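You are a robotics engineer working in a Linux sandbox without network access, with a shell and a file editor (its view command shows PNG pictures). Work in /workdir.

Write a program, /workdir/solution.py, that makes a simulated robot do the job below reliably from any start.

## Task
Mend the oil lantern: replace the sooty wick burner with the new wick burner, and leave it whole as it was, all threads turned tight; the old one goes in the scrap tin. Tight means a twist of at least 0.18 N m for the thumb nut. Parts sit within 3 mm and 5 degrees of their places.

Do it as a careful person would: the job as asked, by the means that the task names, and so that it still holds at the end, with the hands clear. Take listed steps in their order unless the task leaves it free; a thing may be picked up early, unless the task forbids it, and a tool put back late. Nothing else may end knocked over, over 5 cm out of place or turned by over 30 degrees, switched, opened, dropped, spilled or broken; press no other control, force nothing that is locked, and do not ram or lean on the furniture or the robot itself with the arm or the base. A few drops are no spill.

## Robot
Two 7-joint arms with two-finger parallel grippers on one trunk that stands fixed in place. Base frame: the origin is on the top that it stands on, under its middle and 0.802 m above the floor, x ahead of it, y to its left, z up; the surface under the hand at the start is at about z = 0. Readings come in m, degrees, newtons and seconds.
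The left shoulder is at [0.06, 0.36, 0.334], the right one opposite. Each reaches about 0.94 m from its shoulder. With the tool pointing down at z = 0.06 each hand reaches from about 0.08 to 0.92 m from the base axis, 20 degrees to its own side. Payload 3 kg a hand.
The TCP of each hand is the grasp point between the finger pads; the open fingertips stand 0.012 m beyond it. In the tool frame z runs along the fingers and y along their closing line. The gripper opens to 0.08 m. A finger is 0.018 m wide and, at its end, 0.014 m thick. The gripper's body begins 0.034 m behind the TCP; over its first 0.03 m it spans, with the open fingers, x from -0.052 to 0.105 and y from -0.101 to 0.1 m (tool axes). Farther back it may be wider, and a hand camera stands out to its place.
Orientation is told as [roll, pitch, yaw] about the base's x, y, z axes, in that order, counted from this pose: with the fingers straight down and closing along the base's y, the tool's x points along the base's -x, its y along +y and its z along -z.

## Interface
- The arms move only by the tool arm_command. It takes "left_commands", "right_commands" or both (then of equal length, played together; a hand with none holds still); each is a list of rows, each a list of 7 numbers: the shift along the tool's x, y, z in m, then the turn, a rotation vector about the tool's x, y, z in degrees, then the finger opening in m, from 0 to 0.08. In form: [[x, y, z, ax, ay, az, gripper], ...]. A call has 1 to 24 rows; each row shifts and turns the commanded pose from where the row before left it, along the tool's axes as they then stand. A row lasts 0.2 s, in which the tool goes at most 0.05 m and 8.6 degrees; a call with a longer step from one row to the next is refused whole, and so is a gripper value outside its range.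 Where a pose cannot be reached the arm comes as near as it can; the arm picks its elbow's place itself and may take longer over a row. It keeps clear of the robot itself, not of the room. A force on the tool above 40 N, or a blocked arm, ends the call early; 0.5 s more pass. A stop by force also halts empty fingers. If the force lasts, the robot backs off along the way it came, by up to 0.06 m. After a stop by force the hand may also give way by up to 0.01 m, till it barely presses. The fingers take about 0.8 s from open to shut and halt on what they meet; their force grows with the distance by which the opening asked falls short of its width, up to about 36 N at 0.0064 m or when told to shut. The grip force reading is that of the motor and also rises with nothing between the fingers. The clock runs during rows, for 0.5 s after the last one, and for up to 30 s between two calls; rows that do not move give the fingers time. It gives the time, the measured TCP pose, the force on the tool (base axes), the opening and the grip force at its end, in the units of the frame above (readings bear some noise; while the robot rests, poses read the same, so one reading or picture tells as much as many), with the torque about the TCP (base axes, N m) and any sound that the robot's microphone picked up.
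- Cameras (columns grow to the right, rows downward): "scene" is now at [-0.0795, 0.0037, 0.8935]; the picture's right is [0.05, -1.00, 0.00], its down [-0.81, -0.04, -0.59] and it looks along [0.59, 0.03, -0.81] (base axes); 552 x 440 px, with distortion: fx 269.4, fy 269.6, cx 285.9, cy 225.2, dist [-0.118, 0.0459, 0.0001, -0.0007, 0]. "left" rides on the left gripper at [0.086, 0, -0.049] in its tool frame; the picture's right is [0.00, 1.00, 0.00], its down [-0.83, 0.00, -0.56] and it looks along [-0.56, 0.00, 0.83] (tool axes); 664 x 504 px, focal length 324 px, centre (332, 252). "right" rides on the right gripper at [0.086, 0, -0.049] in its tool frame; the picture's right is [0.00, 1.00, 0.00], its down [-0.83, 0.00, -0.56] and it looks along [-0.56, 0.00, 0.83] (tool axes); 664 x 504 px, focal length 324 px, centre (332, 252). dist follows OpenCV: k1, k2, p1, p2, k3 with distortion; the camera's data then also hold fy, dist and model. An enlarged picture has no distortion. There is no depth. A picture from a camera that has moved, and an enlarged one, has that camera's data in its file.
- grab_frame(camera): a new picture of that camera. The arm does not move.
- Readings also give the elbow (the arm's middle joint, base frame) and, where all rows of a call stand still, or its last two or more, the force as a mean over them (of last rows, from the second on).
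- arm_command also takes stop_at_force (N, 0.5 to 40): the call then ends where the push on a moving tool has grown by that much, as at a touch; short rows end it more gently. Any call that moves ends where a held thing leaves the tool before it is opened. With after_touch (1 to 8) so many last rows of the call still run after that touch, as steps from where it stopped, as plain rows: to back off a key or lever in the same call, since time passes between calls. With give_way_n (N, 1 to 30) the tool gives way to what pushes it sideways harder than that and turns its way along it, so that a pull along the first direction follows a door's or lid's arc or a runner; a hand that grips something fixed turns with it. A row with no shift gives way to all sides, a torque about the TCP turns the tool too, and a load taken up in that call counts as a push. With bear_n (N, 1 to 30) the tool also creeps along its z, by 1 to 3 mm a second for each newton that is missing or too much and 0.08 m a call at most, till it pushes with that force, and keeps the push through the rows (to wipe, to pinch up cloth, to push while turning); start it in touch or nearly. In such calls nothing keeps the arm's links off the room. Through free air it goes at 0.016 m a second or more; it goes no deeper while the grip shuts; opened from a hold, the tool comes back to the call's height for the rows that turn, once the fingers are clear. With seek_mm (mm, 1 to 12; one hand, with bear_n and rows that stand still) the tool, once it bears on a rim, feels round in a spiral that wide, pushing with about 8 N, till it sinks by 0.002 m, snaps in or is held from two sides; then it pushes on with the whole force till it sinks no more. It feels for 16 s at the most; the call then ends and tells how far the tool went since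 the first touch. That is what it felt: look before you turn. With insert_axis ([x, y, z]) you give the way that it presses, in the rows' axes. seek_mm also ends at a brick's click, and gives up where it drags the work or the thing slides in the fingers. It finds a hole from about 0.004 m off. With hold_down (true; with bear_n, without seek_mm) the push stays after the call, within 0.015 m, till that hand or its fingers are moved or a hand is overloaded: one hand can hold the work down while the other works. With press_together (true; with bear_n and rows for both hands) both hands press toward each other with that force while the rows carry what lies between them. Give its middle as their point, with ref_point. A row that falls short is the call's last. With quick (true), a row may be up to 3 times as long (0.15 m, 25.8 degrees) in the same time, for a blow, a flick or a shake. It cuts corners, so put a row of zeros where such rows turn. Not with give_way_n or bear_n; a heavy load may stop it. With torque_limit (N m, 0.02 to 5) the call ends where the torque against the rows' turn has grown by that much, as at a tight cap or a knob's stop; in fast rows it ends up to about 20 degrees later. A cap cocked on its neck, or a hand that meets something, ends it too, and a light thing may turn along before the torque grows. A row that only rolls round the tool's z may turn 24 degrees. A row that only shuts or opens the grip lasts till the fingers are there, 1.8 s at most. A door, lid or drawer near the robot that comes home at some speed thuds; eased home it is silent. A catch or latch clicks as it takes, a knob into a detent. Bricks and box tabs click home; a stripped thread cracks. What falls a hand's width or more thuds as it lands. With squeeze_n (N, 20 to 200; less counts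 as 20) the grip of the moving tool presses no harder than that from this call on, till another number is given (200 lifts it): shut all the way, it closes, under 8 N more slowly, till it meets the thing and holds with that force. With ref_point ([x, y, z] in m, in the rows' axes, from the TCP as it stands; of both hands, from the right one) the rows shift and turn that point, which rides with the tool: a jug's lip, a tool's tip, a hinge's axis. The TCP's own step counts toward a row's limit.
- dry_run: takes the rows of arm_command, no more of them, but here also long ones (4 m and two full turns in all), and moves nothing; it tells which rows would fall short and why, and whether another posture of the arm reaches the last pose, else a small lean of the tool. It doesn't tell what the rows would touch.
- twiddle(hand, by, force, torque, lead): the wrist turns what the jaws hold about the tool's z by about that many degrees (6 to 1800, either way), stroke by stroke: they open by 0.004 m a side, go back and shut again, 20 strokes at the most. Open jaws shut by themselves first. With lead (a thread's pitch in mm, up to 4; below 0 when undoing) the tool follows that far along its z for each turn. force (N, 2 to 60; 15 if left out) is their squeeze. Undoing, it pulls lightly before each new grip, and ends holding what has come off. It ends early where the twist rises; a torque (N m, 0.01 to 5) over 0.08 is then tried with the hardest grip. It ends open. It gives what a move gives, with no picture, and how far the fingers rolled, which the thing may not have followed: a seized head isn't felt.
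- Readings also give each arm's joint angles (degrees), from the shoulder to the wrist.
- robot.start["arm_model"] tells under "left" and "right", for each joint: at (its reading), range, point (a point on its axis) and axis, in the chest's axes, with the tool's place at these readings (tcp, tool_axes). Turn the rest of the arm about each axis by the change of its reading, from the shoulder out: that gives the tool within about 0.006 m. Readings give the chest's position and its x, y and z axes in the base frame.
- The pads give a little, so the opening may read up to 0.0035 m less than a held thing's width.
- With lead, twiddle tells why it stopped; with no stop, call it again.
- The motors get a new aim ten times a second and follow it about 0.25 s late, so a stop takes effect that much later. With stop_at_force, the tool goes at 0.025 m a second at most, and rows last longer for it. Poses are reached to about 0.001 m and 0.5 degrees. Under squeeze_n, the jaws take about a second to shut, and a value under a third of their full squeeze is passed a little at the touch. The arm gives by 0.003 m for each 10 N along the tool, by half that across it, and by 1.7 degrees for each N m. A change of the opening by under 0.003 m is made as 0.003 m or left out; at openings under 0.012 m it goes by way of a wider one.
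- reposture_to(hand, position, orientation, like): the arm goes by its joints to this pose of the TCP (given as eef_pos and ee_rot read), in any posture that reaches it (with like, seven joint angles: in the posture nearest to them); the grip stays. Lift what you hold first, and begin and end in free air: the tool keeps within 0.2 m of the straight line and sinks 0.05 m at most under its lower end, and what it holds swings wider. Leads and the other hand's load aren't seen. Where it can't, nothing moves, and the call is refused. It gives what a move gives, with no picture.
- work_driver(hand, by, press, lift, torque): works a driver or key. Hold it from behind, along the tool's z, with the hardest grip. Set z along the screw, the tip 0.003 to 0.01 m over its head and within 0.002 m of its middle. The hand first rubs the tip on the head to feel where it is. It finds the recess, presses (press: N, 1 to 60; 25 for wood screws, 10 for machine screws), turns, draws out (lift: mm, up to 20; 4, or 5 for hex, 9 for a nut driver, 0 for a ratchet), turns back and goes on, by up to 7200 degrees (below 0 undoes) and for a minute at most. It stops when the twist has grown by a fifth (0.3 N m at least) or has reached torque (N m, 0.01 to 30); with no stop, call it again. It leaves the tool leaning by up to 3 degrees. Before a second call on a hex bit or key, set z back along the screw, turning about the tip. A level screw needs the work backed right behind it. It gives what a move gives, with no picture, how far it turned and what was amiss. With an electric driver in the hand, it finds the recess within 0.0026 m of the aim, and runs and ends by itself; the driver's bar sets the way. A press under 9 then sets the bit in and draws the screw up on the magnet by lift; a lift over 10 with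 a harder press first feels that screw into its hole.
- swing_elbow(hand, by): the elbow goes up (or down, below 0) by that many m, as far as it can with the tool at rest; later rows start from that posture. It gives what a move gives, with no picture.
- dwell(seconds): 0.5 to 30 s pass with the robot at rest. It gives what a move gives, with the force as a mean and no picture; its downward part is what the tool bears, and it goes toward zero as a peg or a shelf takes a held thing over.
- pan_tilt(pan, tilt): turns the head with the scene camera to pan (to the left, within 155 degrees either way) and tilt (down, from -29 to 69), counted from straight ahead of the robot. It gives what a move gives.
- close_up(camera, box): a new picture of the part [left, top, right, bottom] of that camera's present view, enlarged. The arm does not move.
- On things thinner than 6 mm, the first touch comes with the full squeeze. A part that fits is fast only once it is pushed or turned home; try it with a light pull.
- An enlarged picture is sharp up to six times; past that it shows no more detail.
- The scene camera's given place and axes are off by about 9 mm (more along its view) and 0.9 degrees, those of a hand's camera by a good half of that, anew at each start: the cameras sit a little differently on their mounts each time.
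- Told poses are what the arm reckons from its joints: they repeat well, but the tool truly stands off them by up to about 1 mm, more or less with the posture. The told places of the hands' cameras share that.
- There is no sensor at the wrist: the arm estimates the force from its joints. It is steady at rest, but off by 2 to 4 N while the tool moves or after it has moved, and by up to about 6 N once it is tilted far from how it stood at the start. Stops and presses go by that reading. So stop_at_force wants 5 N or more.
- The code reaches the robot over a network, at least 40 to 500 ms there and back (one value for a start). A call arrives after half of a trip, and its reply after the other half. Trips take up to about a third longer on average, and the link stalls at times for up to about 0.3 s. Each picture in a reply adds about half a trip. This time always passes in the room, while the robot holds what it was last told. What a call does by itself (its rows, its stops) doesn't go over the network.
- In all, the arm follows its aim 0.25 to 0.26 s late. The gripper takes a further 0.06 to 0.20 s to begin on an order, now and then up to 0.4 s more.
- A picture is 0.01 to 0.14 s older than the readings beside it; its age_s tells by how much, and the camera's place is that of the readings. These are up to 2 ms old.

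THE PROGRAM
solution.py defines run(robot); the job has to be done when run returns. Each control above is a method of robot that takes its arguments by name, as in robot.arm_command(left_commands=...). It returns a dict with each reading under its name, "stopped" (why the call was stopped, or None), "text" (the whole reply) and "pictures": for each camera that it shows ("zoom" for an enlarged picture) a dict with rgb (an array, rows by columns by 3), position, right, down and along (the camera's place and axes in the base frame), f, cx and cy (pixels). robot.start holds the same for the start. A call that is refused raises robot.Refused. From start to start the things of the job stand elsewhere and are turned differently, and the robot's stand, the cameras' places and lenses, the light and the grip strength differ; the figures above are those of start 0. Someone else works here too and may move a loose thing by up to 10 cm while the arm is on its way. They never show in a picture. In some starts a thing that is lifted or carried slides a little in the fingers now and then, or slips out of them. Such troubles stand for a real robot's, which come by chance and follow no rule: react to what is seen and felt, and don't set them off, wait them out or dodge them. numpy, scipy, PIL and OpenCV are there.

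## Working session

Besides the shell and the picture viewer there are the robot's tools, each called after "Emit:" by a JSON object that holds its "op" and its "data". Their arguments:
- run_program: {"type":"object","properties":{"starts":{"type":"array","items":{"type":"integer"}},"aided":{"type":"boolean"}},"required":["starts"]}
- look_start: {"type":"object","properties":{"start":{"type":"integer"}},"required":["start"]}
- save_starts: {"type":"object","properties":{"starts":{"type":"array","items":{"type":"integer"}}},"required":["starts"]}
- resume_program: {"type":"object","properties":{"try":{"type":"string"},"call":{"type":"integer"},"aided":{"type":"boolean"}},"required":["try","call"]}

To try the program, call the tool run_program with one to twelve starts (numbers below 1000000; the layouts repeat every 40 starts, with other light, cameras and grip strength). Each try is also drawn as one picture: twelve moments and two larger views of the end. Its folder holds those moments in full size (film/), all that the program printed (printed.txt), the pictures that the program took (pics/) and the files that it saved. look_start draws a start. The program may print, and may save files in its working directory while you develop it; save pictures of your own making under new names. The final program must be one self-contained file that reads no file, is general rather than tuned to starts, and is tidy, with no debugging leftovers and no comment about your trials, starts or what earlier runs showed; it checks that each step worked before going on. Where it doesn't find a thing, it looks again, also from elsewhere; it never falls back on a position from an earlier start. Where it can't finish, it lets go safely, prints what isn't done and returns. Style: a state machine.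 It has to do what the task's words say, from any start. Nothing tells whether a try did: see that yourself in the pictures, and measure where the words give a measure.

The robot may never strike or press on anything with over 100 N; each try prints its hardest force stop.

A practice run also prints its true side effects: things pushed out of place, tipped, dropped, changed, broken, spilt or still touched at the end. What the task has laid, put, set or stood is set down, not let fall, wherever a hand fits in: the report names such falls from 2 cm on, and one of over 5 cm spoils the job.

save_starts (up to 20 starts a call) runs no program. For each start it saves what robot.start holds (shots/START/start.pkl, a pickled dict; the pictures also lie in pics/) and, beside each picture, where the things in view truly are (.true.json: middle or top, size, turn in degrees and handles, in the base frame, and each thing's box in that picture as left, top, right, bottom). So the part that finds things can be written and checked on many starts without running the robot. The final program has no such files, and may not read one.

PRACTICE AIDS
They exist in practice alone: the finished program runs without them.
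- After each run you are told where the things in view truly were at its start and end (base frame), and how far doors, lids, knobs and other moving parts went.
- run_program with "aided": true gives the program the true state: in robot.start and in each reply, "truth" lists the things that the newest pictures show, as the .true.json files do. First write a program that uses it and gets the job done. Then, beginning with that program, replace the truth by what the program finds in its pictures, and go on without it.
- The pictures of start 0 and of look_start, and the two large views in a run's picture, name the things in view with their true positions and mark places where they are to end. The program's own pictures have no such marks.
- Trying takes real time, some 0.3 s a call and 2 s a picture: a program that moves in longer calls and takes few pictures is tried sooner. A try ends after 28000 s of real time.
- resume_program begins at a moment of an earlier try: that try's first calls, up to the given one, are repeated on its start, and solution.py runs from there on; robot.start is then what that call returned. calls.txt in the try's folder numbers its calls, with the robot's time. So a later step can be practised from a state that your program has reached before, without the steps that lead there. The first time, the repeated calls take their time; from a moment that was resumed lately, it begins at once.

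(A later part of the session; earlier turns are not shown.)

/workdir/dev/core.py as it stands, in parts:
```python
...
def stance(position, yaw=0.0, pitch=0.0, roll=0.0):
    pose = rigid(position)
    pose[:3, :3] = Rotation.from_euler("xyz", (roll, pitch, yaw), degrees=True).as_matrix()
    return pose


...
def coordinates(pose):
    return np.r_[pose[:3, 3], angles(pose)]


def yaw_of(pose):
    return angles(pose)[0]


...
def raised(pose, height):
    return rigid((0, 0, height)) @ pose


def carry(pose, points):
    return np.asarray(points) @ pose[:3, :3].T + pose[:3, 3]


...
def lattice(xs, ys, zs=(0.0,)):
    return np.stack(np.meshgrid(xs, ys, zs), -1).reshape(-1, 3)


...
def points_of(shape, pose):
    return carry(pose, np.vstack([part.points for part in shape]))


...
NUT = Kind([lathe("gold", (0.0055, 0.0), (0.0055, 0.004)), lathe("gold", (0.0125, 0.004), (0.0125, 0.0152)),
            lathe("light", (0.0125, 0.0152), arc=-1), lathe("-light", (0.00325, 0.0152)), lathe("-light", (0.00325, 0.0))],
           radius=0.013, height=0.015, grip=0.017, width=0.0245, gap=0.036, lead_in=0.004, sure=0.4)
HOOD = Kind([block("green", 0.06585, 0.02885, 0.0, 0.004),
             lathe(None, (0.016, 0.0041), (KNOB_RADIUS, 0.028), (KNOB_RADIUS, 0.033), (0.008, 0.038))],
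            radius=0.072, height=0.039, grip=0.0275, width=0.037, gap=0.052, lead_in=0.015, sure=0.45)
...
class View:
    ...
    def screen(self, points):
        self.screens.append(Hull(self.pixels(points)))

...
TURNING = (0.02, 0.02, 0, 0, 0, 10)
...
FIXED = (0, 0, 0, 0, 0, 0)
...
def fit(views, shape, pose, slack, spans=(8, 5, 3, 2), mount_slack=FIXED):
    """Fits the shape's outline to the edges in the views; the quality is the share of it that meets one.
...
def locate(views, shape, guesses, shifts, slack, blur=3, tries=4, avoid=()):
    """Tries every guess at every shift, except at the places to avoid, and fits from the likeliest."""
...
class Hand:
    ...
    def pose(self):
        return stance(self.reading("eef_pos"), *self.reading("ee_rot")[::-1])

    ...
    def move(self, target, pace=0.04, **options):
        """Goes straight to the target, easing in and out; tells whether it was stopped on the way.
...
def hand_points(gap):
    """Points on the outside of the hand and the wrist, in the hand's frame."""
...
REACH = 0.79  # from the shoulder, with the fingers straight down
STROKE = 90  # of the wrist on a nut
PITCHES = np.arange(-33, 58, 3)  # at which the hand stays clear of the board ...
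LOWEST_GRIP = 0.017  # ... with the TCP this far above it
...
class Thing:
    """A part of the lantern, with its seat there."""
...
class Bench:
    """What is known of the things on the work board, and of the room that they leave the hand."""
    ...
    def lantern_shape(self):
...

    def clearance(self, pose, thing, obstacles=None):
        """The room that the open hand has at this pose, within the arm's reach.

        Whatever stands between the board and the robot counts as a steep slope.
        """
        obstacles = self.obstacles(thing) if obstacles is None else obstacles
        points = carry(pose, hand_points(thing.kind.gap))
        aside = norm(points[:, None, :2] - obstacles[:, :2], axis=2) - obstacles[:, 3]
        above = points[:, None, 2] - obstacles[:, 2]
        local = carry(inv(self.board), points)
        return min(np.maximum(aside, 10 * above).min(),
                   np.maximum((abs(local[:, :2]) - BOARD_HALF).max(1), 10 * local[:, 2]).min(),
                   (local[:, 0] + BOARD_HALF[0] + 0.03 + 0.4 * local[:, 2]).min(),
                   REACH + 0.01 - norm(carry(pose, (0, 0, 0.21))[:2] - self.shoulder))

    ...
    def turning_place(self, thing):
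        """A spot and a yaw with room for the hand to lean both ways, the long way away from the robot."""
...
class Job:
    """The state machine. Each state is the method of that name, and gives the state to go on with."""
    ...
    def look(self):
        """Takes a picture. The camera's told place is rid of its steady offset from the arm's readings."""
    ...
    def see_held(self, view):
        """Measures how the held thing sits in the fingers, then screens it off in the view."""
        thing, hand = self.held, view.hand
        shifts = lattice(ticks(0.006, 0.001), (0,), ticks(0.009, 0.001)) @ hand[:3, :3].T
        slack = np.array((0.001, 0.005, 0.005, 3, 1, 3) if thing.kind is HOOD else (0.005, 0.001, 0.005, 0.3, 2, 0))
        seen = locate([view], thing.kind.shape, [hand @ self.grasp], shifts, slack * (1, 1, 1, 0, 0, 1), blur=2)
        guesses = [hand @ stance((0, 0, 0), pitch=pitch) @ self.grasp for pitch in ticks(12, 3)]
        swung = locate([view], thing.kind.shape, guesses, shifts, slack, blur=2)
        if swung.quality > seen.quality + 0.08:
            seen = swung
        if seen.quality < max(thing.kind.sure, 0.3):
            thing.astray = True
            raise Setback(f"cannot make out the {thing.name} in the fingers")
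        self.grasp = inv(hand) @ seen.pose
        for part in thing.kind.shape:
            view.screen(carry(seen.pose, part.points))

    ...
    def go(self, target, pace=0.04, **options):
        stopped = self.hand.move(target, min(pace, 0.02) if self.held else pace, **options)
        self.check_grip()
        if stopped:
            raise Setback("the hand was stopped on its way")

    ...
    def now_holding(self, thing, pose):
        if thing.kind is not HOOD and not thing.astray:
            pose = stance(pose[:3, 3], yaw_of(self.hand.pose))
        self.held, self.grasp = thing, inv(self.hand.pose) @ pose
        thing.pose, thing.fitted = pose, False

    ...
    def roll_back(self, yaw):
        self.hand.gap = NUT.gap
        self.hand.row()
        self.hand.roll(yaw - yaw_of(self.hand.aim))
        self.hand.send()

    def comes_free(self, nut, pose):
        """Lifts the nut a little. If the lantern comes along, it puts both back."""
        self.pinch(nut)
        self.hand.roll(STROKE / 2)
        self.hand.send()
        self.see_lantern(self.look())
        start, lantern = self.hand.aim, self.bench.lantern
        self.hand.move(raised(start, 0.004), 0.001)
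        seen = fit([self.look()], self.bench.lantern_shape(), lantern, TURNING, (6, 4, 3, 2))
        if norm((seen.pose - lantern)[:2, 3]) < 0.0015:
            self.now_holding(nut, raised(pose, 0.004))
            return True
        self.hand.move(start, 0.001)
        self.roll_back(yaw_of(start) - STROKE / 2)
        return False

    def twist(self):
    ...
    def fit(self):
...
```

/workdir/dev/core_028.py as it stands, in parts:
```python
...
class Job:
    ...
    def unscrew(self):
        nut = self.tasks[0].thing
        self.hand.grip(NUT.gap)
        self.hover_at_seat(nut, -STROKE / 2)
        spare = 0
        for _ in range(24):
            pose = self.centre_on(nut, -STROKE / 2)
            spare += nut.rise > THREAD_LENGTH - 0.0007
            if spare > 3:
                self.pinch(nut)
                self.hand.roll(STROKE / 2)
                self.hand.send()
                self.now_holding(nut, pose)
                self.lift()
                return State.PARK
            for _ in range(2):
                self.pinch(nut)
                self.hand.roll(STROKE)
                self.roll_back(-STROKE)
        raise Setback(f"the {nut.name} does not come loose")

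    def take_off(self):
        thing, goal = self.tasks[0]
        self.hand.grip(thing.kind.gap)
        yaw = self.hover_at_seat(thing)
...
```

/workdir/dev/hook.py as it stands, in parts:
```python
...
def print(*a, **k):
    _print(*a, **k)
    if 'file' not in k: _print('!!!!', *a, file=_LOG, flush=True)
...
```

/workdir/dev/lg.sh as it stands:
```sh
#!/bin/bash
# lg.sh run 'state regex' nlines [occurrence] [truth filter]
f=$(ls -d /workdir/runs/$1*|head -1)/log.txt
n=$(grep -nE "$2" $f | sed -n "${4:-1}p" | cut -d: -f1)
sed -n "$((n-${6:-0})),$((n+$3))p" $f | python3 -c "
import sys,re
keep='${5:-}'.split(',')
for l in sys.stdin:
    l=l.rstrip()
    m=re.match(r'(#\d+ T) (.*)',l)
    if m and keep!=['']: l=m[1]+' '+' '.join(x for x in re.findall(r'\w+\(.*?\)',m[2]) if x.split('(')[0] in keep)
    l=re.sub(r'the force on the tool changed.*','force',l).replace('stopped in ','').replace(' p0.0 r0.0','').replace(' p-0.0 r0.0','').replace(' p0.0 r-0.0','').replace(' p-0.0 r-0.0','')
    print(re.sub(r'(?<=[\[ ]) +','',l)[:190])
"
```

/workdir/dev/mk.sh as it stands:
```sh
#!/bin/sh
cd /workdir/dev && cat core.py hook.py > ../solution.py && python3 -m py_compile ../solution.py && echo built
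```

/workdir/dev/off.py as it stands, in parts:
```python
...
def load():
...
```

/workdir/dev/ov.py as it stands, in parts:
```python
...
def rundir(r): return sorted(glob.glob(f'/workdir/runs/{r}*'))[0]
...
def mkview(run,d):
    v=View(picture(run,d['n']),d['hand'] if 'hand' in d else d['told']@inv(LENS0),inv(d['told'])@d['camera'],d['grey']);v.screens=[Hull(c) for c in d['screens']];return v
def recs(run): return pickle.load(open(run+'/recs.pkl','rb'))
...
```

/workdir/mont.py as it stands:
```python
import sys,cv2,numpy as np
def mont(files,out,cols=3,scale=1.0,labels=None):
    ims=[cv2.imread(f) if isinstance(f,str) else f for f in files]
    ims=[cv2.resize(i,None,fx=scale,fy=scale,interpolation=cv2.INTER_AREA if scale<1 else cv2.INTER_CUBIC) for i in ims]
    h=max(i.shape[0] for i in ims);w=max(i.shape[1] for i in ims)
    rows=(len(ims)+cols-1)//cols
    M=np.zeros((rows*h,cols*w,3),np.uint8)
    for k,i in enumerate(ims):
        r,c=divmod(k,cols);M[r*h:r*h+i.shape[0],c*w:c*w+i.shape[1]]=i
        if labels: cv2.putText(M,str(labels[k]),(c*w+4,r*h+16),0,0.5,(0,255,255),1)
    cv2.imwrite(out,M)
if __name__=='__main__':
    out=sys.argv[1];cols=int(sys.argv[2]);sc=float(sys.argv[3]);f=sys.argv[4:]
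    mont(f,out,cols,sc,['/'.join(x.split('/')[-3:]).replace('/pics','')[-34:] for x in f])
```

```bash
cd /workdir; dev/lg.sh 030_start6 '== UNSCREW second' 220 1 L,n | grep -E "see_seated|comes_free| T |w2[0-9].*/0" | grep -vE "sque" | cut -c1-150 | tail -62
```

```text
#182 T L(639,-79,10 y85) n(711,-271,10 y58) n(644,-27,159 y77)
 [63] see_seated.fit [182] (643.2,-27.2,159.2) y84.8 q0.80 0.0s
#188 T L(639,-79,10 y85) n(711,-271,10 y58) n(643,-27,160 y-102)
 [65] see_seated.fit [188] (642.3,-26.5,159.5) y85.4 q0.78 0.0s
#194 T L(639,-77,10 y86) n(711,-271,10 y58) n(642,-25,160 y78)
 [67] see_seated.fit [194] (641.2,-25.3,160.2) y86.2 q0.77 0.0s
#200 T L(639,-75,10 y88) n(711,-271,10 y58) n(641,-24,161 y-102)
 [69] see_seated.fit [200] (640.3,-23.2,160.5) y87.6 q0.80 0.0s
#206 T L(639,-75,10 y88) n(711,-271,10 y58) n(641,-23,161 y79)
 [71] see_seated.fit [206] (640.3,-22.7,160.9) y87.8 q0.76 0.0s
#212 T L(639,-75,10 y88) n(711,-271,10 y58) n(640,-23,161 y-100)
 [73] see_seated.fit [212] (639.7,-22.6,161.1) y88.2 q0.75 0.0s
#218 T L(639,-74,10 y89) n(711,-271,10 y58) n(640,-22,161 y81)
 [75] see_seated.fit [218] (639.2,-22.1,161.4) y88.5 q0.76 0.0s
#221 385s r 3r (639.6,-22.0,178.2) y88.7 e[-0.1 -0.3 1.1] [0.1 -0.1 -0.1] F[-1. -1.5 -1.4] Tz-0.02 w23.7/0
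#222 T L(639,-74,10 y89) n(711,-271,10 y58) n(640,-22,161 y125)
#223 387s r 9r (639.6,-22.0,182.2) y88.7 e[-0.1 -0. -0.1] [0.2 -0. -0.1] F[-1.7 0.4 -1.1] Tz-0.13 w23.7/0
#224 T L(639,-74,10 y89) n(711,-271,10 y58) n(640,-21,164 y125)
 [77] comes_free.fit [224] (638.5,-70.0,10.0) y89.5 q0.67 0.1s
#225 390s r 8r (639.5,-22.0,178.1) y88.7 e[0.3 -0.2 0.8] [0.1 -0. -0.1] F[-0.3 0.8 3.1] Tz0.0 w23.7/0
#231 T L(639,-74,10 y89) n(711,-271,10 y58) n(639,-22,161 y-55)
 [79] see_seated.fit [231] (639.1,-21.2,161.2) y89.6 q0.77 0.0s
#234 404s r 3r (639.0,-21.2,178.4) y89.4 p-0.0 r0.1 e[-0.1 0.4 0.2] [-0. -0.1 -0.1] F[-0.5 -0.1 -1.3] Tz0.07 w24.2/0
#235 T L(640,-73,10 y90) n(711,-271,10 y58) n(639,-20,161 y-11)
#236 407s r 9r (639.0,-21.2,182.4) y89.4 p-0.0 r0.1 e[-0.3 0.6 -0.1] [-0. -0.1 -0.1] F[-1.9 1.3 -2.6] Tz-0.07 w24.2/0
#237 T L(640,-73,10 y90) n(711,-271,10 y58) n(639,-20,165 y-12)
 [81] comes_free.fit [237] (638.8,-68.0,10.0) y90.4 q0.59 0.1s
#238 410s r 8r (639.1,-21.2,178.5) y89.4 p-0.0 r0.1 e[-0.4 0.3 0.1] [-0. -0.1 -0.1] F[-1.8 1.5 -0.9] Tz0.0 w24.2/0
#244 T L(640,-73,10 y90) n(711,-271,10 y58) n(639,-21,161 y169)
 [83] see_seated.fit [244] (638.5,-20.6,161.4) y90.4 q0.75 0.0s
#247 423s r 3r (638.4,-20.7,178.4) y90.4 p0.1 r0.1 e[0.3 -0.3 -0.1] [0.1 0. -0.3] F[-0.6 1. -1. ] Tz-0.05 w24.7/0
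#248 T L(640,-73,10 y90) n(711,-271,10 y58) n(639,-21,161 y-146)
#249 426s r 9r (638.4,-20.7,182.4) y90.4 p0.1 r0.1 e[0.5 -0.2 0. ] [0.1 0. -0.3] F[-0.7 1. -2.3] Tz-0.01 w24.7/0
#250 T L(640,-73,10 y90) n(711,-271,10 y58) n(639,-21,165 y-146)
 [85] comes_free.fit [250] (638.8,-68.5,10.0) y90.4 q0.62 0.1s
#251 429s r 9r (638.3,-20.7,178.4) y90.4 p0.1 r0.1 e[0.4 -0.3 0.6] [0. 0. 0.] F[2.4 1.8 -1.7] Tz0.01 w24.7/0
#257 T L(639,-72,10 y91) n(711,-271,10 y58) n(638,-20,161 y34)
 [87] see_seated.fit [257] (637.7,-20.2,161.1) y91.1 q0.73 0.0s
#260 444s r 3r (637.3,-20.4,177.8) y91.0 e[0.4 0.2 0.1] [0.4 -0.1 0.1] F[2.2 0. -1. ] Tz0.09 w24.6/0
#261 T L(640,-71,10 y92) n(711,-271,10 y58) n(638,-19,162 y78)
#262 446s r 9r (637.3,-20.5,181.8) y91.0 e[0.4 0.5 -0.5] [0.1 -0.1 0.2] F[-1.1 1.9 -2.4] Tz0.09 w24.6/0
#263 T L(640,-71,10 y92) n(711,-271,10 y58) n(638,-19,165 y77)
 [89] comes_free.fit [263] (639.0,-66.1,10.0) y91.9 q0.54 0.1s
#264 449s r 8r (637.3,-20.4,177.9) y91.0 e[0.4 0. 0.1] [0.1 -0.2 0. ] F[3.1 2. -1.2] Tz0.07 w24.6/0
#270 T L(639,-70,10 y93) n(711,-271,10 y58) n(637,-19,161 y-98)
 [91] see_seated.fit [270] (636.1,-18.3,161.1) y92.7 q0.82 0.0s
#273 464s r 3r (635.8,-18.3,178.4) y92.6 p0.0 r0.1 e[0.2 0.1 0.3] [-0. 0.3 -0.2] F[-0.7 1.6 0.7] Tz-0.15 w23.8/0
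#274 T L(639,-70,10 y93) n(711,-271,10 y58) n(636,-18,161 y-53)
#275 467s r 9r (635.8,-18.3,182.4) y92.6 p0.0 r0.1 e[0.1 -0.1 -0.6] [-0.1 0.3 -0.2] F[-2. 1.2 -0.9] Tz-0.21 w23.8/0
#276 T L(639,-70,10 y93) n(711,-271,10 y58) n(636,-18,164 y-53)
 [93] comes_free.fit [276] (638.5,-65.7,10.0) y92.3 q0.56 0.1s
#277 470s r 8r (635.7,-18.3,178.4) y92.6 p0.0 r0.1 e[0.2 -0.2 0.3] [-0.1 0.3 -0.2] F[-0.4 2.5 0.3] Tz0.02 w23.8/0
#283 T L(639,-70,10 y94) n(711,-271,10 y58) n(636,-18,161 y128)
 [95] see_seated.fit [283] (635.2,-17.6,161.1) y93.5 q0.73 0.0s
#286 484s r 3r (635.2,-17.3,178.2) y93.5 p-0.0 r0.1 e[0.1 -0.5 -0.1] [0.3 0.1 -0.1] F[3.1 0.7 -1.4] Tz-0.12 w23.9/0
#287 T L(639,-69,10 y94) n(711,-271,10 y58) n(635,-17,161 y169)
#288 487s r 9r (635.2,-17.3,182.2) y93.5 p-0.0 r0.1 e[-0.1 -0.1 -0.2] [-0. 0. -0.1] F[-1.2 1.2 -1. ] Tz-0.14 w23.9/0
#289 T L(639,-69,10 y94) n(711,-271,10 y58) n(635,-17,166 y169)
 [97] comes_free.fit [289] (638.8,-68.2,10.0) y93.4 q0.39 0.1s
#290 490s r 10r (635.1,-17.4,192.1) y93.5 e[0.1 -0.1 0.1] [-0.1 0.1 -0. ] F[-0.4 2.2 -1.9] Tz-0.21 w23.9/0 stop12
#291 492s r 8r (635.2,-17.4,232.0) y93.5 e[-0.5 -0.3 -0.2] [-0.1 -0. -0. ] F[-1.8 0.2 -3.4] Tz0.02 w23.9/0
#292 497s r 22r (710.1,-341.7,232.0) y-38.4 e[1.3 0.2 -0.8] [0.5 0.3 0.1] F[-1.9 2. -0.2] Tz-0.07 w23.9/0
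```

```bash
cd /workdir/dev; cat > t6.py <<'E'
from ov import *
for r in ('030_start6','030_start12'):
    run=rundir(r);R=recs(run)
    for i,rec in enumerate(R):
        if rec['who']=='comes_free':
            j=i-1
            while R[j]['who']!='see_lantern' or R[j]['name']!='fit': j-=1
            k=j
            while R[k]['who']!='see_seated': k-=1
            nut=R[k]['pose']; L=R[j]['args'][0]
            b=Bench(np.zeros(2)); b.lantern=L
            n0=sum(1 for p in rec['shape']); second=n0<15
            b.nuts[0].fitted=False; b.nuts[1].fitted=not (inv(L)@nut)[0,3]>0
            shape=b.lantern_shape(); out=[]
            for lift,q in ((0,R[j]),(0.004,rec)):
                v=mkview(run,q['views'][0]); v.screen(points_of(NUT.shape,raised(nut,lift)))
                s=fit([v],shape,L,TURNING,(6,4,3,2)); out.append(s)
            # what if the lantern had come along: first picture with the second camera
            v=mkview(run,R[j]['views'][0]); v.camera=rec['views'][0]['camera']; v.screen(points_of(NUT.shape,raised(nut,0.004)))
            s=fit([v],shape,L,TURNING,(6,4,3,2))
            f=lambda a,b_:norm((a.pose-b_.pose)[:2,3])*1000
            sr=fit([v],shape,raised(out[0].pose,0.004),FIXED,(2,)); s0=fit([v],shape,out[0].pose,FIXED,(2,))
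            v=mkview(run,rec['views'][0]); v.screen(points_of(NUT.shape,raised(nut,0.004)))
            tr=fit([v],shape,raised(out[0].pose,0.004),FIXED,(2,)); t0=fit([v],shape,out[0].pose,FIXED,(2,))
            print(r,i,f"q {out[0].quality:.2f} {out[1].quality:.2f} d{f(out[0],out[1]):.1f} stay{t0.quality:.2f} rise{tr.quality:.2f} | along q{s.quality:.2f} d{f(out[0],s):.1f} stay{s0.quality:.2f} rise{sr.quality:.2f}")
E
python3 t6.py
```

```text
030_start6 41 q 0.88 0.88 d0.4 stay0.84 rise0.21 | along q0.65 d0.9 stay0.41 rise0.82
030_start6 77 q 0.84 0.83 d0.3 stay0.65 rise0.00 | along q0.24 d0.6 stay0.07 rise0.44
030_start6 81 q 0.84 0.85 d0.5 stay0.82 rise0.00 | along q0.22 d0.5 stay0.07 rise0.83
030_start6 85 q 0.83 0.84 d1.1 stay0.83 rise0.00 | along q0.42 d4.4 stay0.11 rise0.52
030_start6 89 q 0.83 0.85 d1.2 stay0.84 rise0.00 | along q0.39 d1.8 stay0.04 rise0.19
030_start6 93 q 0.84 0.80 d1.0 stay0.78 rise0.00 | along q0.28 d0.3 stay0.11 rise0.46
030_start6 97 q 0.83 0.82 d0.8 stay0.81 rise0.00 | along q0.38 d1.9 stay0.06 rise0.39
030_start12 41 q 0.82 0.82 d0.2 stay0.83 rise0.21 | along q0.58 d1.7 stay0.33 rise0.64
030_start12 77 q 0.83 0.85 d0.3 stay0.66 rise0.00 | along q0.39 d1.5 stay0.07 rise0.74
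```

```bash
cd /workdir/dev; python3 - <<'E'
s=open('core.py').read()
def rep(a,b,n=1):
    global s
    assert s.count(a)==n,(a,s.count(a)); s=s.replace(a,b)
rep('''        start, lantern = self.hand.aim, self.bench.lantern
        self.hand.move(raised(start, 0.004), 0.001)
        seen = fit([self.look()], self.bench.lantern_shape(), lantern, TURNING, (6, 4, 3, 2))
        if norm((seen.pose - lantern)[:2, 3]) < 0.0015:
            self.now_holding(nut, raised(pose, 0.004))
            return True
        self.hand.move(start, 0.001)
        self.roll_back(yaw_of(start) - STROKE / 2)
        return False
''','''        self.now_holding(nut, pose)
        start = self.hand.aim
        self.go(raised(start, 0.004), 0.001)
        view, shape = self.look(), self.bench.lantern_shape()
        view.screen(points_of(NUT.shape, view.hand @ self.grasp))
        stayed, came = (fit([view], shape, raised(self.bench.lantern, lift), TURNING, (4, 3, 2)) for lift in (0, 0.004))
        if came.quality > stayed.quality:
            self.go(start, 0.001)
            self.held, nut.fitted = None, True
            self.roll_back(yaw_of(start) - STROKE / 2)
        return not nut.fitted
''')
rep('''        guesses = [hand @ stance((0, 0, 0), pitch=pitch) @ self.grasp for pitch in ticks(12, 3)]
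        swung = locate([view], thing.kind.shape, guesses, shifts, slack, blur=2)
''','''        guesses = [hand @ stance((0, 0, 0), yaw, pitch) @ self.grasp
                   for pitch in ticks(21, 3) for yaw in ticks(28 * (thing.kind is HOOD), 4)]
        swung = locate([view], thing.kind.shape, guesses, shifts, slack, blur=2, tries=6)
''')
rep('''        points = carry(pose, hand_points(thing.kind.gap))
''','''        points = np.vstack([carry(pose, hand_points(thing.kind.gap)), self.forearm_points(pose)])
''')
rep('''    def clearance(self, pose, thing, obstacles=None):''','''    def forearm_points(self, pose):
        """Points round the end of the forearm, which stands off the hand's axis toward the shoulder."""
        wrist, axis = carry(pose, (0, 0, WRIST)), pose[:3, 2]
        back = np.r_[self.shoulder - wrist[:2], 0]
        back -= (back @ axis) * axis
        return wrist + 0.088 * back / norm(back) + 0.05 * lattice((-1, 1), (-1, 1), (-1, 1))

    def clearance(self, pose, thing, obstacles=None):''')
rep('''norm(carry(pose, (0, 0, 0.21))[:2] - self.shoulder))''','''norm(carry(pose, (0, 0, WRIST))[:2] - self.shoulder))''')
rep('''STROKE = 90  # of the wrist on a nut
''','''WRIST = 0.21  # behind the TCP
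STROKE = 90  # of the wrist on a nut
''')
open('core.py','w').write(s)
E
cat > t7.py <<'E'
from ov import *
import types
run=rundir('030_start12');R=recs(run);rec=R[99]
v=mkview(run,rec['views'][0])
j=types.SimpleNamespace(held=Thing('hood',HOOD,(0,0,0)),grasp=inv(v.hand)@rec['args'][0][0])
import time;t=time.time()
Job.see_held(j,v);print(coordinates(v.hand@j.grasp),time.time()-t)
S=pickle.load(open(rundir('030_start6')+'/snaps.pkl','rb'))
d=S[366];b=Bench(np.zeros(2));vars(b).update(d['bench'])
for t,x in zip(b.things,d['things']): vars(t).update(x)
print(b.turning_place(b.new), b.clearance(stance((.49,-.2529,.027),-45.3,-33),b.new), b.board[:2,3])
E
python3 t7.py
```

```text
[  0.7655  -0.1121   0.1895 106.8899  -0.0299  -0.2501] 0.5659770965576172
(array([ 0.4898, -0.2518,  0.01  ]), np.float64(-75.87886928465753)) -0.030779649864667386 [ 0.5846 -0.1017]
```

```bash
cd /workdir; dev/mk.sh
```

```text
built
```

Emit:
{"op": "run_program", "data": {"starts": [13,14,15,16,17,18,19,20,21,22,23,24], "aided": true}}

```text
start 13: the program ran to its end; ended at 1220 s after 658 calls; force stops 0; side effects: none; picture: runs/031_start13/film.png
truly, at the start (base frame, m): lantern base middle [0.575, -0.103, 0.088], turned 113.0 degrees; new wick burner middle [0.68, -0.431, 0.033], turned 169.0 degrees; glass chimney middle [0.575, -0.103, 0.1], turned 113.0 degrees; lantern hood middle [0.575, -0.103, 0.17], turned 113.0 degrees; thumb nut middle [0.596, -0.151, 0.163], turned 113.0 degrees; thumb nut middle [0.555, -0.055, 0.163], turned 113.0 degrees; sooty wick burner middle [0.575, -0.103, 0.073], turned 113.0 degrees; scrap tin top [0.608, 0.176, 0.014], turned 90.0 degrees; scrap tin middle [0.608, 0.176, 0.025], turned 90.0 degrees;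 grey work board middle [0.592, -0.154, 0.01], turned 90.0 degrees; lantern leaflet middle [0.274, -0.144, 0.133], turned 84.0 degrees
truly, at the end (base frame, m): lantern base middle [0.569, -0.098, 0.088], turned 120.0 degrees; new wick burner middle [0.569, -0.098, 0.073], turned 159.0 degrees; glass chimney middle [0.57, -0.099, 0.1], turned 119.0 degrees; lantern hood middle [0.569, -0.099, 0.17], turned 120.0 degrees; thumb nut middle [0.595, -0.143, 0.163], turned -160.0 degrees; thumb nut middle [0.543, -0.053, 0.163], turned 168.0 degrees; sooty wick burner middle [0.61, 0.176, 0.037], turned 145.0 degrees; scrap tin top [0.609, 0.176, 0.014], turned 90.0 degrees; lantern leaflet middle [0.274, -0.144, 0.133], turned 84.0 degrees
PICK_UP: the new burner has been moved
The lantern is mended.

start 14: the program ran to its end; ended at 1462 s after 697 calls; force stops 0; side effects: none; picture: runs/031_start14/film.png
truly, at the start (base frame, m): lantern base middle [0.681, -0.138, 0.088], turned 59.0 degrees; new wick burner middle [0.594, -0.309, 0.033], turned 66.0 degrees; glass chimney middle [0.681, -0.138, 0.1], turned 59.0 degrees; lantern hood middle [0.681, -0.138, 0.17], turned 59.0 degrees; thumb nut middle [0.654, -0.183, 0.163], turned 59.0 degrees; thumb nut middle [0.707, -0.094, 0.163], turned 59.0 degrees; sooty wick burner middle [0.681, -0.138, 0.073], turned 59.0 degrees; scrap tin top [0.646, 0.223, 0.014], turned 91.0 degrees; grey work board middle [0.634, -0.107, 0.01], turned 91.0 degrees; scrap tin middle [0.646, 0.223, 0.025], turned 91.0 degrees; lantern leaflet middle [0.298, -0.127, 0.133], turned 98.0 degrees
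truly, at the end (base frame, m): lantern base middle [0.683, -0.137, 0.088], turned 56.0 degrees; new wick burner middle [0.683, -0.136, 0.073], turned 82.0 degrees; glass chimney middle [0.683, -0.137, 0.1], turned 56.0 degrees; lantern hood middle [0.684, -0.136, 0.17], turned 57.0 degrees; thumb nut middle [0.654, -0.18, 0.163], turned 119.0 degrees; thumb nut middle [0.711, -0.093, 0.163], turned 120.0 degrees; sooty wick burner middle [0.652, 0.23, 0.037], turned 36.0 degrees; scrap tin top [0.646, 0.223, 0.014], turned 91.0 degrees; lantern leaflet middle [0.298, -0.127, 0.133], turned 98.0 degrees
The lantern is mended.

start 15: the program ran to its end; ended at 1445 s after 679 calls; force stops 0; side effects: none; picture: runs/031_start15/film.png
truly, at the start (base frame, m): lantern base middle [0.561, -0.101, 0.088], turned 100.0 degrees; new wick burner middle [0.766, -0.219, 0.033], turned -172.0 degrees; glass chimney middle [0.561, -0.101, 0.1], turned 100.0 degrees; lantern hood middle [0.561, -0.101, 0.17], turned 100.0 degrees; thumb nut middle [0.57, -0.152, 0.163], turned 100.0 degrees; thumb nut middle [0.552, -0.05, 0.163], turned 100.0 degrees; sooty wick burner middle [0.561, -0.101, 0.073], turned 100.0 degrees; scrap tin top [0.651, 0.167, 0.014], turned 90.0 degrees; grey work board middle [0.637, -0.163, 0.01], turned 90.0 degrees; scrap tin middle [0.651, 0.167, 0.025], turned 90.0 degrees; tea towel middle [0.302, -0.529, 0.023], its own corners [[0.409, -0.539, 0.003], [0.346, -0.436, 0.004], [0.346, -0.5, 0.061], [0.174, -0.684, 0.008]], 23% lying open; lantern leaflet middle [0.304, -0.06, 0.133], turned 93.0 degrees
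truly, at the end (base frame, m): lantern base middle [0.565, -0.097, 0.088], turned 90.0 degrees; new wick burner middle [0.565, -0.097, 0.073], turned -138.0 degrees; glass chimney middle [0.565, -0.096, 0.1], turned 90.0 degrees; lantern hood middle [0.564, -0.098, 0.17], turned -90.0 degrees; thumb nut middle [0.565, -0.149, 0.163], turned -18.0 degrees; thumb nut middle [0.565, -0.045, 0.163], turned -52.0 degrees; sooty wick burner middle [0.653, 0.168, 0.037], turned 35.0 degrees; scrap tin top [0.651, 0.167, 0.014], turned 90.0 degrees
PARK: the second thumb nut slipped out of the fingers
PARK: the hood slipped out of the fingers
FIT: the hood slipped out of the fingers
The lantern is mended.

start 16: the program ran to its end; ended at 1300 s after 662 calls; force stops 0; side effects: none; picture: runs/031_start16/film.png
truly, at the start (base frame, m): lantern base middle [0.726, -0.222, 0.088], turned 61.0 degrees; new wick burner middle [0.613, -0.361, 0.033], turned -116.0 degrees; glass chimney middle [0.726, -0.222, 0.1], turned 61.0 degrees; lantern hood middle [0.726, -0.222, 0.17], turned 61.0 degrees; thumb nut middle [0.701, -0.268, 0.163], turned 61.0 degrees; thumb nut middle [0.751, -0.177, 0.163], turned 61.0 degrees; sooty wick burner middle [0.726, -0.222, 0.073], turned 61.0 degrees; scrap tin top [0.6, -0.034, 0.014], turned 24.0 degrees; lantern leaflet middle [0.32, -0.242, 0.133], turned 92.0 degrees; scrap tin middle [0.6, -0.034, 0.025], turned 24.0 degrees; grey work board middle [0.633, -0.176, 0.01], turned 89.0 degrees
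truly, at the end (base frame, m): lantern base middle [0.731, -0.217, 0.088], turned 59.0 degrees; new wick burner middle [0.731, -0.217, 0.073], turned -93.0 degrees; glass chimney middle [0.731, -0.217, 0.1], turned 58.0 degrees; lantern hood middle [0.732, -0.217, 0.17], turned 59.0 degrees; thumb nut middle [0.703, -0.262, 0.163], turned 103.0 degrees; thumb nut middle [0.758, -0.173, 0.163], turned 123.0 degrees; sooty wick burner middle [0.602, -0.034, 0.037], turned 149.0 degrees; scrap tin top [0.6, -0.034, 0.014], turned 24.0 degrees; lantern leaflet middle [0.32, -0.242, 0.133], turned 92.0 degrees
The lantern is mended.

start 17: the program ran to its end; ended at 1302 s after 665 calls; force stops 0; side effects: none; picture: runs/031_start17/film.png
truly, at the start (base frame, m): lantern base middle [0.592, -0.049, 0.088], turned 59.0 degrees; new wick burner middle [0.592, -0.282, 0.033], turned 27.0 degrees; glass chimney middle [0.592, -0.049, 0.1], turned 59.0 degrees; lantern hood middle [0.592, -0.049, 0.17], turned 59.0 degrees; thumb nut middle [0.566, -0.094, 0.163], turned 59.0 degrees; thumb nut middle [0.619, -0.005, 0.163], turned 59.0 degrees; sooty wick burner middle [0.592, -0.049, 0.073], turned 59.0 degrees; scrap tin top [0.599, 0.23, 0.014], turned 89.0 degrees; grey work board middle [0.581, -0.1, 0.01], turned 89.0 degrees; scrap tin middle [0.599, 0.23, 0.025], turned 89.0 degrees
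truly, at the end (base frame, m): lantern base middle [0.594, -0.048, 0.088], turned 56.0 degrees; new wick burner middle [0.594, -0.048, 0.073], turned 40.0 degrees; glass chimney middle [0.594, -0.048, 0.1], turned 57.0 degrees; lantern hood middle [0.595, -0.048, 0.17], turned 56.0 degrees; thumb nut middle [0.565, -0.092, 0.163], turned -61.0 degrees; thumb nut middle [0.622, -0.005, 0.163], turned 121.0 degrees; sooty wick burner middle [0.603, 0.232, 0.037], turned 35.0 degrees; scrap tin top [0.599, 0.23, 0.014], turned 89.0 degrees
The lantern is mended.

start 18: the program ran to its end; ended at 1510 s after 686 calls; force stops 0; side effects: none; picture: runs/031_start18/film.png
truly, at the start (base frame, m): lantern base middle [0.6, -0.04, 0.088], turned 97.0 degrees; new wick burner middle [0.631, -0.43, 0.033], turned -162.0 degrees; glass chimney middle [0.6, -0.04, 0.1], turned 97.0 degrees; lantern hood middle [0.6, -0.04, 0.17], turned 97.0 degrees; thumb nut middle [0.606, -0.092, 0.163], turned 97.0 degrees; thumb nut middle [0.594, 0.011, 0.163], turned 97.0 degrees; sooty wick burner middle [0.6, -0.04, 0.073], turned 97.0 degrees; scrap tin top [0.594, 0.162, 0.014], turned 91.0 degrees; scrap tin middle [0.594, 0.162, 0.025], turned 91.0 degrees; lantern leaflet middle [0.261, -0.172, 0.133], turned 86.0 degrees; grey work board middle [0.584, -0.168, 0.01], turned 91.0 degrees
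truly, at the end (base frame, m): lantern base middle [0.598, -0.042, 0.088], turned 95.0 degrees; new wick burner middle [0.598, -0.043, 0.073], turned -103.0 degrees; glass chimney middle [0.598, -0.042, 0.1], turned 94.0 degrees; lantern hood middle [0.597, -0.043, 0.17], turned 95.0 degrees; thumb nut middle [0.602, -0.094, 0.163], turned 177.0 degrees; thumb nut middle [0.593, 0.01, 0.163], turned 157.0 degrees; sooty wick burner middle [0.595, 0.163, 0.037], turned 51.0 degrees; scrap tin top [0.594, 0.162, 0.014], turned 91.0 degrees; lantern leaflet middle [0.261, -0.172, 0.133], turned 86.0 degrees
PICK_UP: the new burner slipped out of the fingers
The lantern is mended.

start 19: the program ran to its end; ended at 425 s after 178 calls; force stops 0; side effects: lantern nut0 is still touched; picture: runs/031_start19/film.png
truly, at the start (base frame, m): lantern base middle [0.686, -0.18, 0.088], turned 127.0 degrees; new wick burner middle [0.51, -0.067, 0.033], turned 135.0 degrees; glass chimney middle [0.686, -0.18, 0.1], turned 127.0 degrees; lantern hood middle [0.686, -0.18, 0.17], turned 127.0 degrees; thumb nut middle [0.718, -0.221, 0.163], turned 127.0 degrees; thumb nut middle [0.655, -0.138, 0.163], turned 127.0 degrees; sooty wick burner middle [0.686, -0.18, 0.073], turned 127.0 degrees; scrap tin top [0.594, 0.191, 0.014], turned 91.0 degrees; scrap tin middle [0.594, 0.191, 0.025], turned 91.0 degrees; grey work board middle [0.584, -0.139, 0.01], turned 91.0 degrees; lantern leaflet middle [0.25, -0.131, 0.133], turned 97.0 degrees
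truly, at the end (base frame, m): lantern base middle [0.686, -0.182, 0.088], turned 127.0 degrees; new wick burner middle [0.51, -0.067, 0.033], turned 135.0 degrees; glass chimney middle [0.687, -0.183, 0.1], turned 127.0 degrees; lantern hood middle [0.686, -0.182, 0.171], turned 127.0 degrees; thumb nut middle [0.647, -0.132, 0.223], turned -147.0 degrees; thumb nut middle [0.655, -0.141, 0.163], turned 127.0 degrees; sooty wick burner middle [0.687, -0.183, 0.073], turned 127.0 degrees; scrap tin top [0.594, 0.191, 0.014], turned 91.0 degrees; grey work board middle [0.584, -0.139, 0.01], turned 91.0 degrees; scrap tin middle [0.594, 0.191, 0.025], turned 91.0 degrees; lantern leaflet middle [0.25, -0.131, 0.133], turned 97.0 degrees
PARK: the first thumb nut slipped out of the fingers
STAND_UP: the hand was stopped on its way
STAND_UP: the hand was stopped on its way
STAND_UP: the hand was stopped on its way
STAND_UP: the hand was stopped on its way
STAND_UP: the hand was stopped on its way
STAND_UP: the hand was stopped on its way
STAND_UP: the hand was stopped on its way
STAND_UP: the hand was stopped on its way
STAND_UP: the hand was stopped on its way
Not done: park the first thumb nut.
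Not done: park the second thumb nut.
Not done: park the hood.
Not done: park the chimney.
Not done: scrap the sooty burner.
Not done: fit the new burner.
Not done: fit the chimney.
Not done: fit the hood.
Not done: fit the first thumb nut.
Not done: fit the second thumb nut.
GIVE_UP: the hand does not get to where it should

start 20: the program ran to its end; ended at 1483 s after 680 calls; force stops 0; side effects: none; picture: runs/031_start20/film.png
truly, at the start (base frame, m): lantern base middle [0.621, -0.141, 0.088], turned 83.0 degrees; new wick burner middle [0.746, -0.181, 0.033], turned -141.0 degrees; glass chimney middle [0.621, -0.141, 0.1], turned 83.0 degrees; lantern hood middle [0.621, -0.141, 0.17], turned 83.0 degrees; thumb nut middle [0.615, -0.192, 0.163], turned 83.0 degrees; thumb nut middle [0.627, -0.089, 0.163], turned 83.0 degrees; sooty wick burner middle [0.621, -0.141, 0.073], turned 83.0 degrees; scrap tin top [0.656, 0.158, 0.014], turned 90.0 degrees; scrap tin middle [0.656, 0.158, 0.025], turned 90.0 degrees; lantern leaflet middle [0.314, -0.137, 0.133], turned 87.0 degrees; grey work board middle [0.64, -0.172, 0.01], turned 90.0 degrees
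truly, at the end (base frame, m): lantern base middle [0.618, -0.14, 0.088], turned 87.0 degrees; new wick burner middle [0.618, -0.14, 0.073], turned -141.0 degrees; glass chimney middle [0.618, -0.14, 0.1], turned 86.0 degrees; lantern hood middle [0.618, -0.141, 0.17], turned 88.0 degrees; thumb nut middle [0.616, -0.192, 0.163], turned -17.0 degrees; thumb nut middle [0.621, -0.088, 0.163], turned -23.0 degrees; sooty wick burner middle [0.657, 0.159, 0.037], turned 41.0 degrees; scrap tin top [0.656, 0.158, 0.014], turned 90.0 degrees; lantern leaflet middle [0.314, -0.137, 0.133], turned 87.0 degrees
PARK: the second thumb nut slipped out of the fingers
PICK_UP: the new burner does not stand where it should
The lantern is mended.

start 21: the program ran to its end; ended at 891 s after 389 calls; force stops 3, the hardest at 40 N; side effects: none; picture: runs/031_start21/film.png
truly, at the start (base frame, m): lantern base middle [0.571, -0.088, 0.088], turned 63.0 degrees; new wick burner middle [0.555, -0.344, 0.033], turned 34.0 degrees; glass chimney middle [0.571, -0.088, 0.1], turned 63.0 degrees; lantern hood middle [0.571, -0.088, 0.17], turned 63.0 degrees; thumb nut middle [0.548, -0.135, 0.163], turned 63.0 degrees; thumb nut middle [0.594, -0.042, 0.163], turned 63.0 degrees; sooty wick burner middle [0.571, -0.088, 0.073], turned 63.0 degrees; scrap tin top [0.599, 0.182, 0.014], turned 91.0 degrees; grey work board middle [0.588, -0.148, 0.01], turned 91.0 degrees; scrap tin middle [0.599, 0.182, 0.025], turned 91.0 degrees
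truly, at the end (base frame, m): lantern base middle [0.57, -0.088, 0.088], turned 64.0 degrees; new wick burner middle [0.649, -0.316, 0.026], turned 106.0 degrees; glass chimney middle [0.694, -0.237, 0.06], turned 45.0 degrees; lantern hood middle [0.605, -0.467, 0.029], turned 79.0 degrees; thumb nut middle [0.701, 0.053, 0.018], turned -101.0 degrees; thumb nut middle [0.504, -0.269, 0.018], turned -55.0 degrees; sooty wick burner middle [0.6, 0.183, 0.037], turned 36.0 degrees; scrap tin top [0.599, 0.182, 0.014], turned 91.0 degrees
PICK_UP: the new burner does not stand where it should
RETRIEVE: the hand was stopped on its way
RETRIEVE: the hand was stopped on its way
RETRIEVE: the hand was stopped on its way
RETRIEVE: the hand was stopped on its way
RETRIEVE: the hand was stopped on its way
RETRIEVE: the hand was stopped on its way
RETRIEVE: the hand was stopped on its way
RETRIEVE: the hand was stopped on its way
RETRIEVE: the hand was stopped on its way
RETRIEVE: the hand was stopped on its way
Not done: fit the new burner.
Not done: fit the chimney.
Not done: fit the hood.
Not done: fit the first thumb nut.
Not done: fit the second thumb nut.

start 22: the program ran to its end; ended at 1524 s after 754 calls; force stops 0; side effects: none; picture: runs/031_start22/film.png
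truly, at the start (base frame, m): lantern base middle [0.601, -0.071, 0.088], turned 122.0 degrees; new wick burner middle [0.685, -0.211, 0.033], turned -5.0 degrees; glass chimney middle [0.601, -0.071, 0.1], turned 122.0 degrees; lantern hood middle [0.601, -0.071, 0.17], turned 122.0 degrees; thumb nut middle [0.628, -0.116, 0.163], turned 122.0 degrees; thumb nut middle [0.574, -0.027, 0.163], turned 122.0 degrees; sooty wick burner middle [0.601, -0.071, 0.073], turned 122.0 degrees; scrap tin top [0.648, 0.223, 0.014], turned 90.0 degrees; scrap tin middle [0.648, 0.223, 0.025], turned 90.0 degrees; grey work board middle [0.633, -0.107, 0.01], turned 90.0 degrees; lantern leaflet middle [0.296, -0.174, 0.133], turned 92.0 degrees
truly, at the end (base frame, m): lantern base middle [0.606, -0.058, 0.088], turned 110.0 degrees; new wick burner middle [0.606, -0.058, 0.073], turned -23.0 degrees; glass chimney middle [0.606, -0.057, 0.1], turned 110.0 degrees; lantern hood middle [0.606, -0.058, 0.17], turned 110.0 degrees; thumb nut middle [0.623, -0.107, 0.163], turned 173.0 degrees; thumb nut middle [0.589, -0.009, 0.163], turned 170.0 degrees; sooty wick burner middle [0.655, 0.228, 0.037], turned 145.0 degrees; scrap tin top [0.648, 0.224, 0.014], turned 90.0 degrees; lantern leaflet middle [0.296, -0.174, 0.133], turned 92.0 degrees
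FIT: the chimney does not go into its place
The lantern is mended.

start 23: the program ran to its end; ended at 1376 s after 748 calls; force stops 0; side effects: none; picture: runs/031_start23/film.png
truly, at the start (base frame, m): lantern base middle [0.576, -0.031, 0.088], turned 91.0 degrees; new wick burner middle [0.751, -0.352, 0.033], turned 56.0 degrees; glass chimney middle [0.576, -0.031, 0.1], turned 91.0 degrees; lantern hood middle [0.576, -0.031, 0.17], turned 91.0 degrees; thumb nut middle [0.577, -0.083, 0.163], turned 91.0 degrees; thumb nut middle [0.575, 0.021, 0.163], turned 91.0 degrees; sooty wick burner middle [0.576, -0.031, 0.073], turned 91.0 degrees; scrap tin top [0.645, 0.199, 0.014], turned 90.0 degrees; grey work board middle [0.631, -0.131, 0.01], turned 90.0 degrees; lantern leaflet middle [0.292, -0.189, 0.133], turned 80.0 degrees; scrap tin middle [0.645, 0.199, 0.025], turned 90.0 degrees
truly, at the end (base frame, m): lantern base middle [0.577, -0.03, 0.088], turned 88.0 degrees; new wick burner middle [0.577, -0.029, 0.073], turned 100.0 degrees; glass chimney middle [0.577, -0.029, 0.1], turned 87.0 degrees; lantern hood middle [0.577, -0.029, 0.17], turned 88.0 degrees; thumb nut middle [0.575, -0.082, 0.163], turned 170.0 degrees; thumb nut middle [0.578, 0.022, 0.163], turned 145.0 degrees; sooty wick burner middle [0.648, 0.202, 0.037], turned 36.0 degrees; scrap tin top [0.645, 0.199, 0.014], turned 90.0 degrees; lantern leaflet middle [0.292, -0.189, 0.133], turned 80.0 degrees
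PARK: the first thumb nut slipped out of the fingers
PICK_UP: the hood has been moved
FIT: the first thumb nut slipped out of the fingers
The lantern is mended.

start 24: the program ran to its end; ended at 1217 s after 639 calls; force stops 0; side effects: none; picture: runs/031_start24/film.png
truly, at the start (base frame, m): lantern base middle [0.735, -0.226, 0.088], turned 56.0 degrees; new wick burner middle [0.575, -0.33, 0.033], turned 126.0 degrees; glass chimney middle [0.735, -0.226, 0.1], turned 56.0 degrees; lantern hood middle [0.735, -0.226, 0.17], turned 56.0 degrees; thumb nut middle [0.706, -0.269, 0.163], turned 56.0 degrees; thumb nut middle [0.764, -0.183, 0.163], turned 56.0 degrees; sooty wick burner middle [0.735, -0.226, 0.073], turned 56.0 degrees; scrap tin top [0.654, 0.143, 0.014], turned 90.0 degrees; scrap tin middle [0.654, 0.143, 0.025], turned 90.0 degrees; lantern leaflet middle [0.31, -0.171, 0.133], turned 95.0 degrees; tea towel middle [0.302, -0.579, 0.023], its own corners [[0.409, -0.589, 0.003], [0.346, -0.486, 0.004], [0.346, -0.55, 0.061], [0.174, -0.734, 0.008]], 23% lying open
truly, at the end (base frame, m): lantern base middle [0.736, -0.225, 0.088], turned 52.0 degrees; new wick burner middle [0.735, -0.225, 0.073], turned 140.0 degrees; glass chimney middle [0.736, -0.225, 0.1], turned 52.0 degrees; lantern hood middle [0.736, -0.225, 0.17], turned 53.0 degrees; thumb nut middle [0.704, -0.266, 0.163], turned -65.0 degrees; thumb nut middle [0.768, -0.184, 0.163], turned -64.0 degrees; sooty wick burner middle [0.656, 0.142, 0.037], turned 37.0 degrees; scrap tin top [0.654, 0.143, 0.014], turned 90.0 degrees; lantern leaflet middle [0.31, -0.171, 0.133], turned 95.0 degrees
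The lantern is mended.
```

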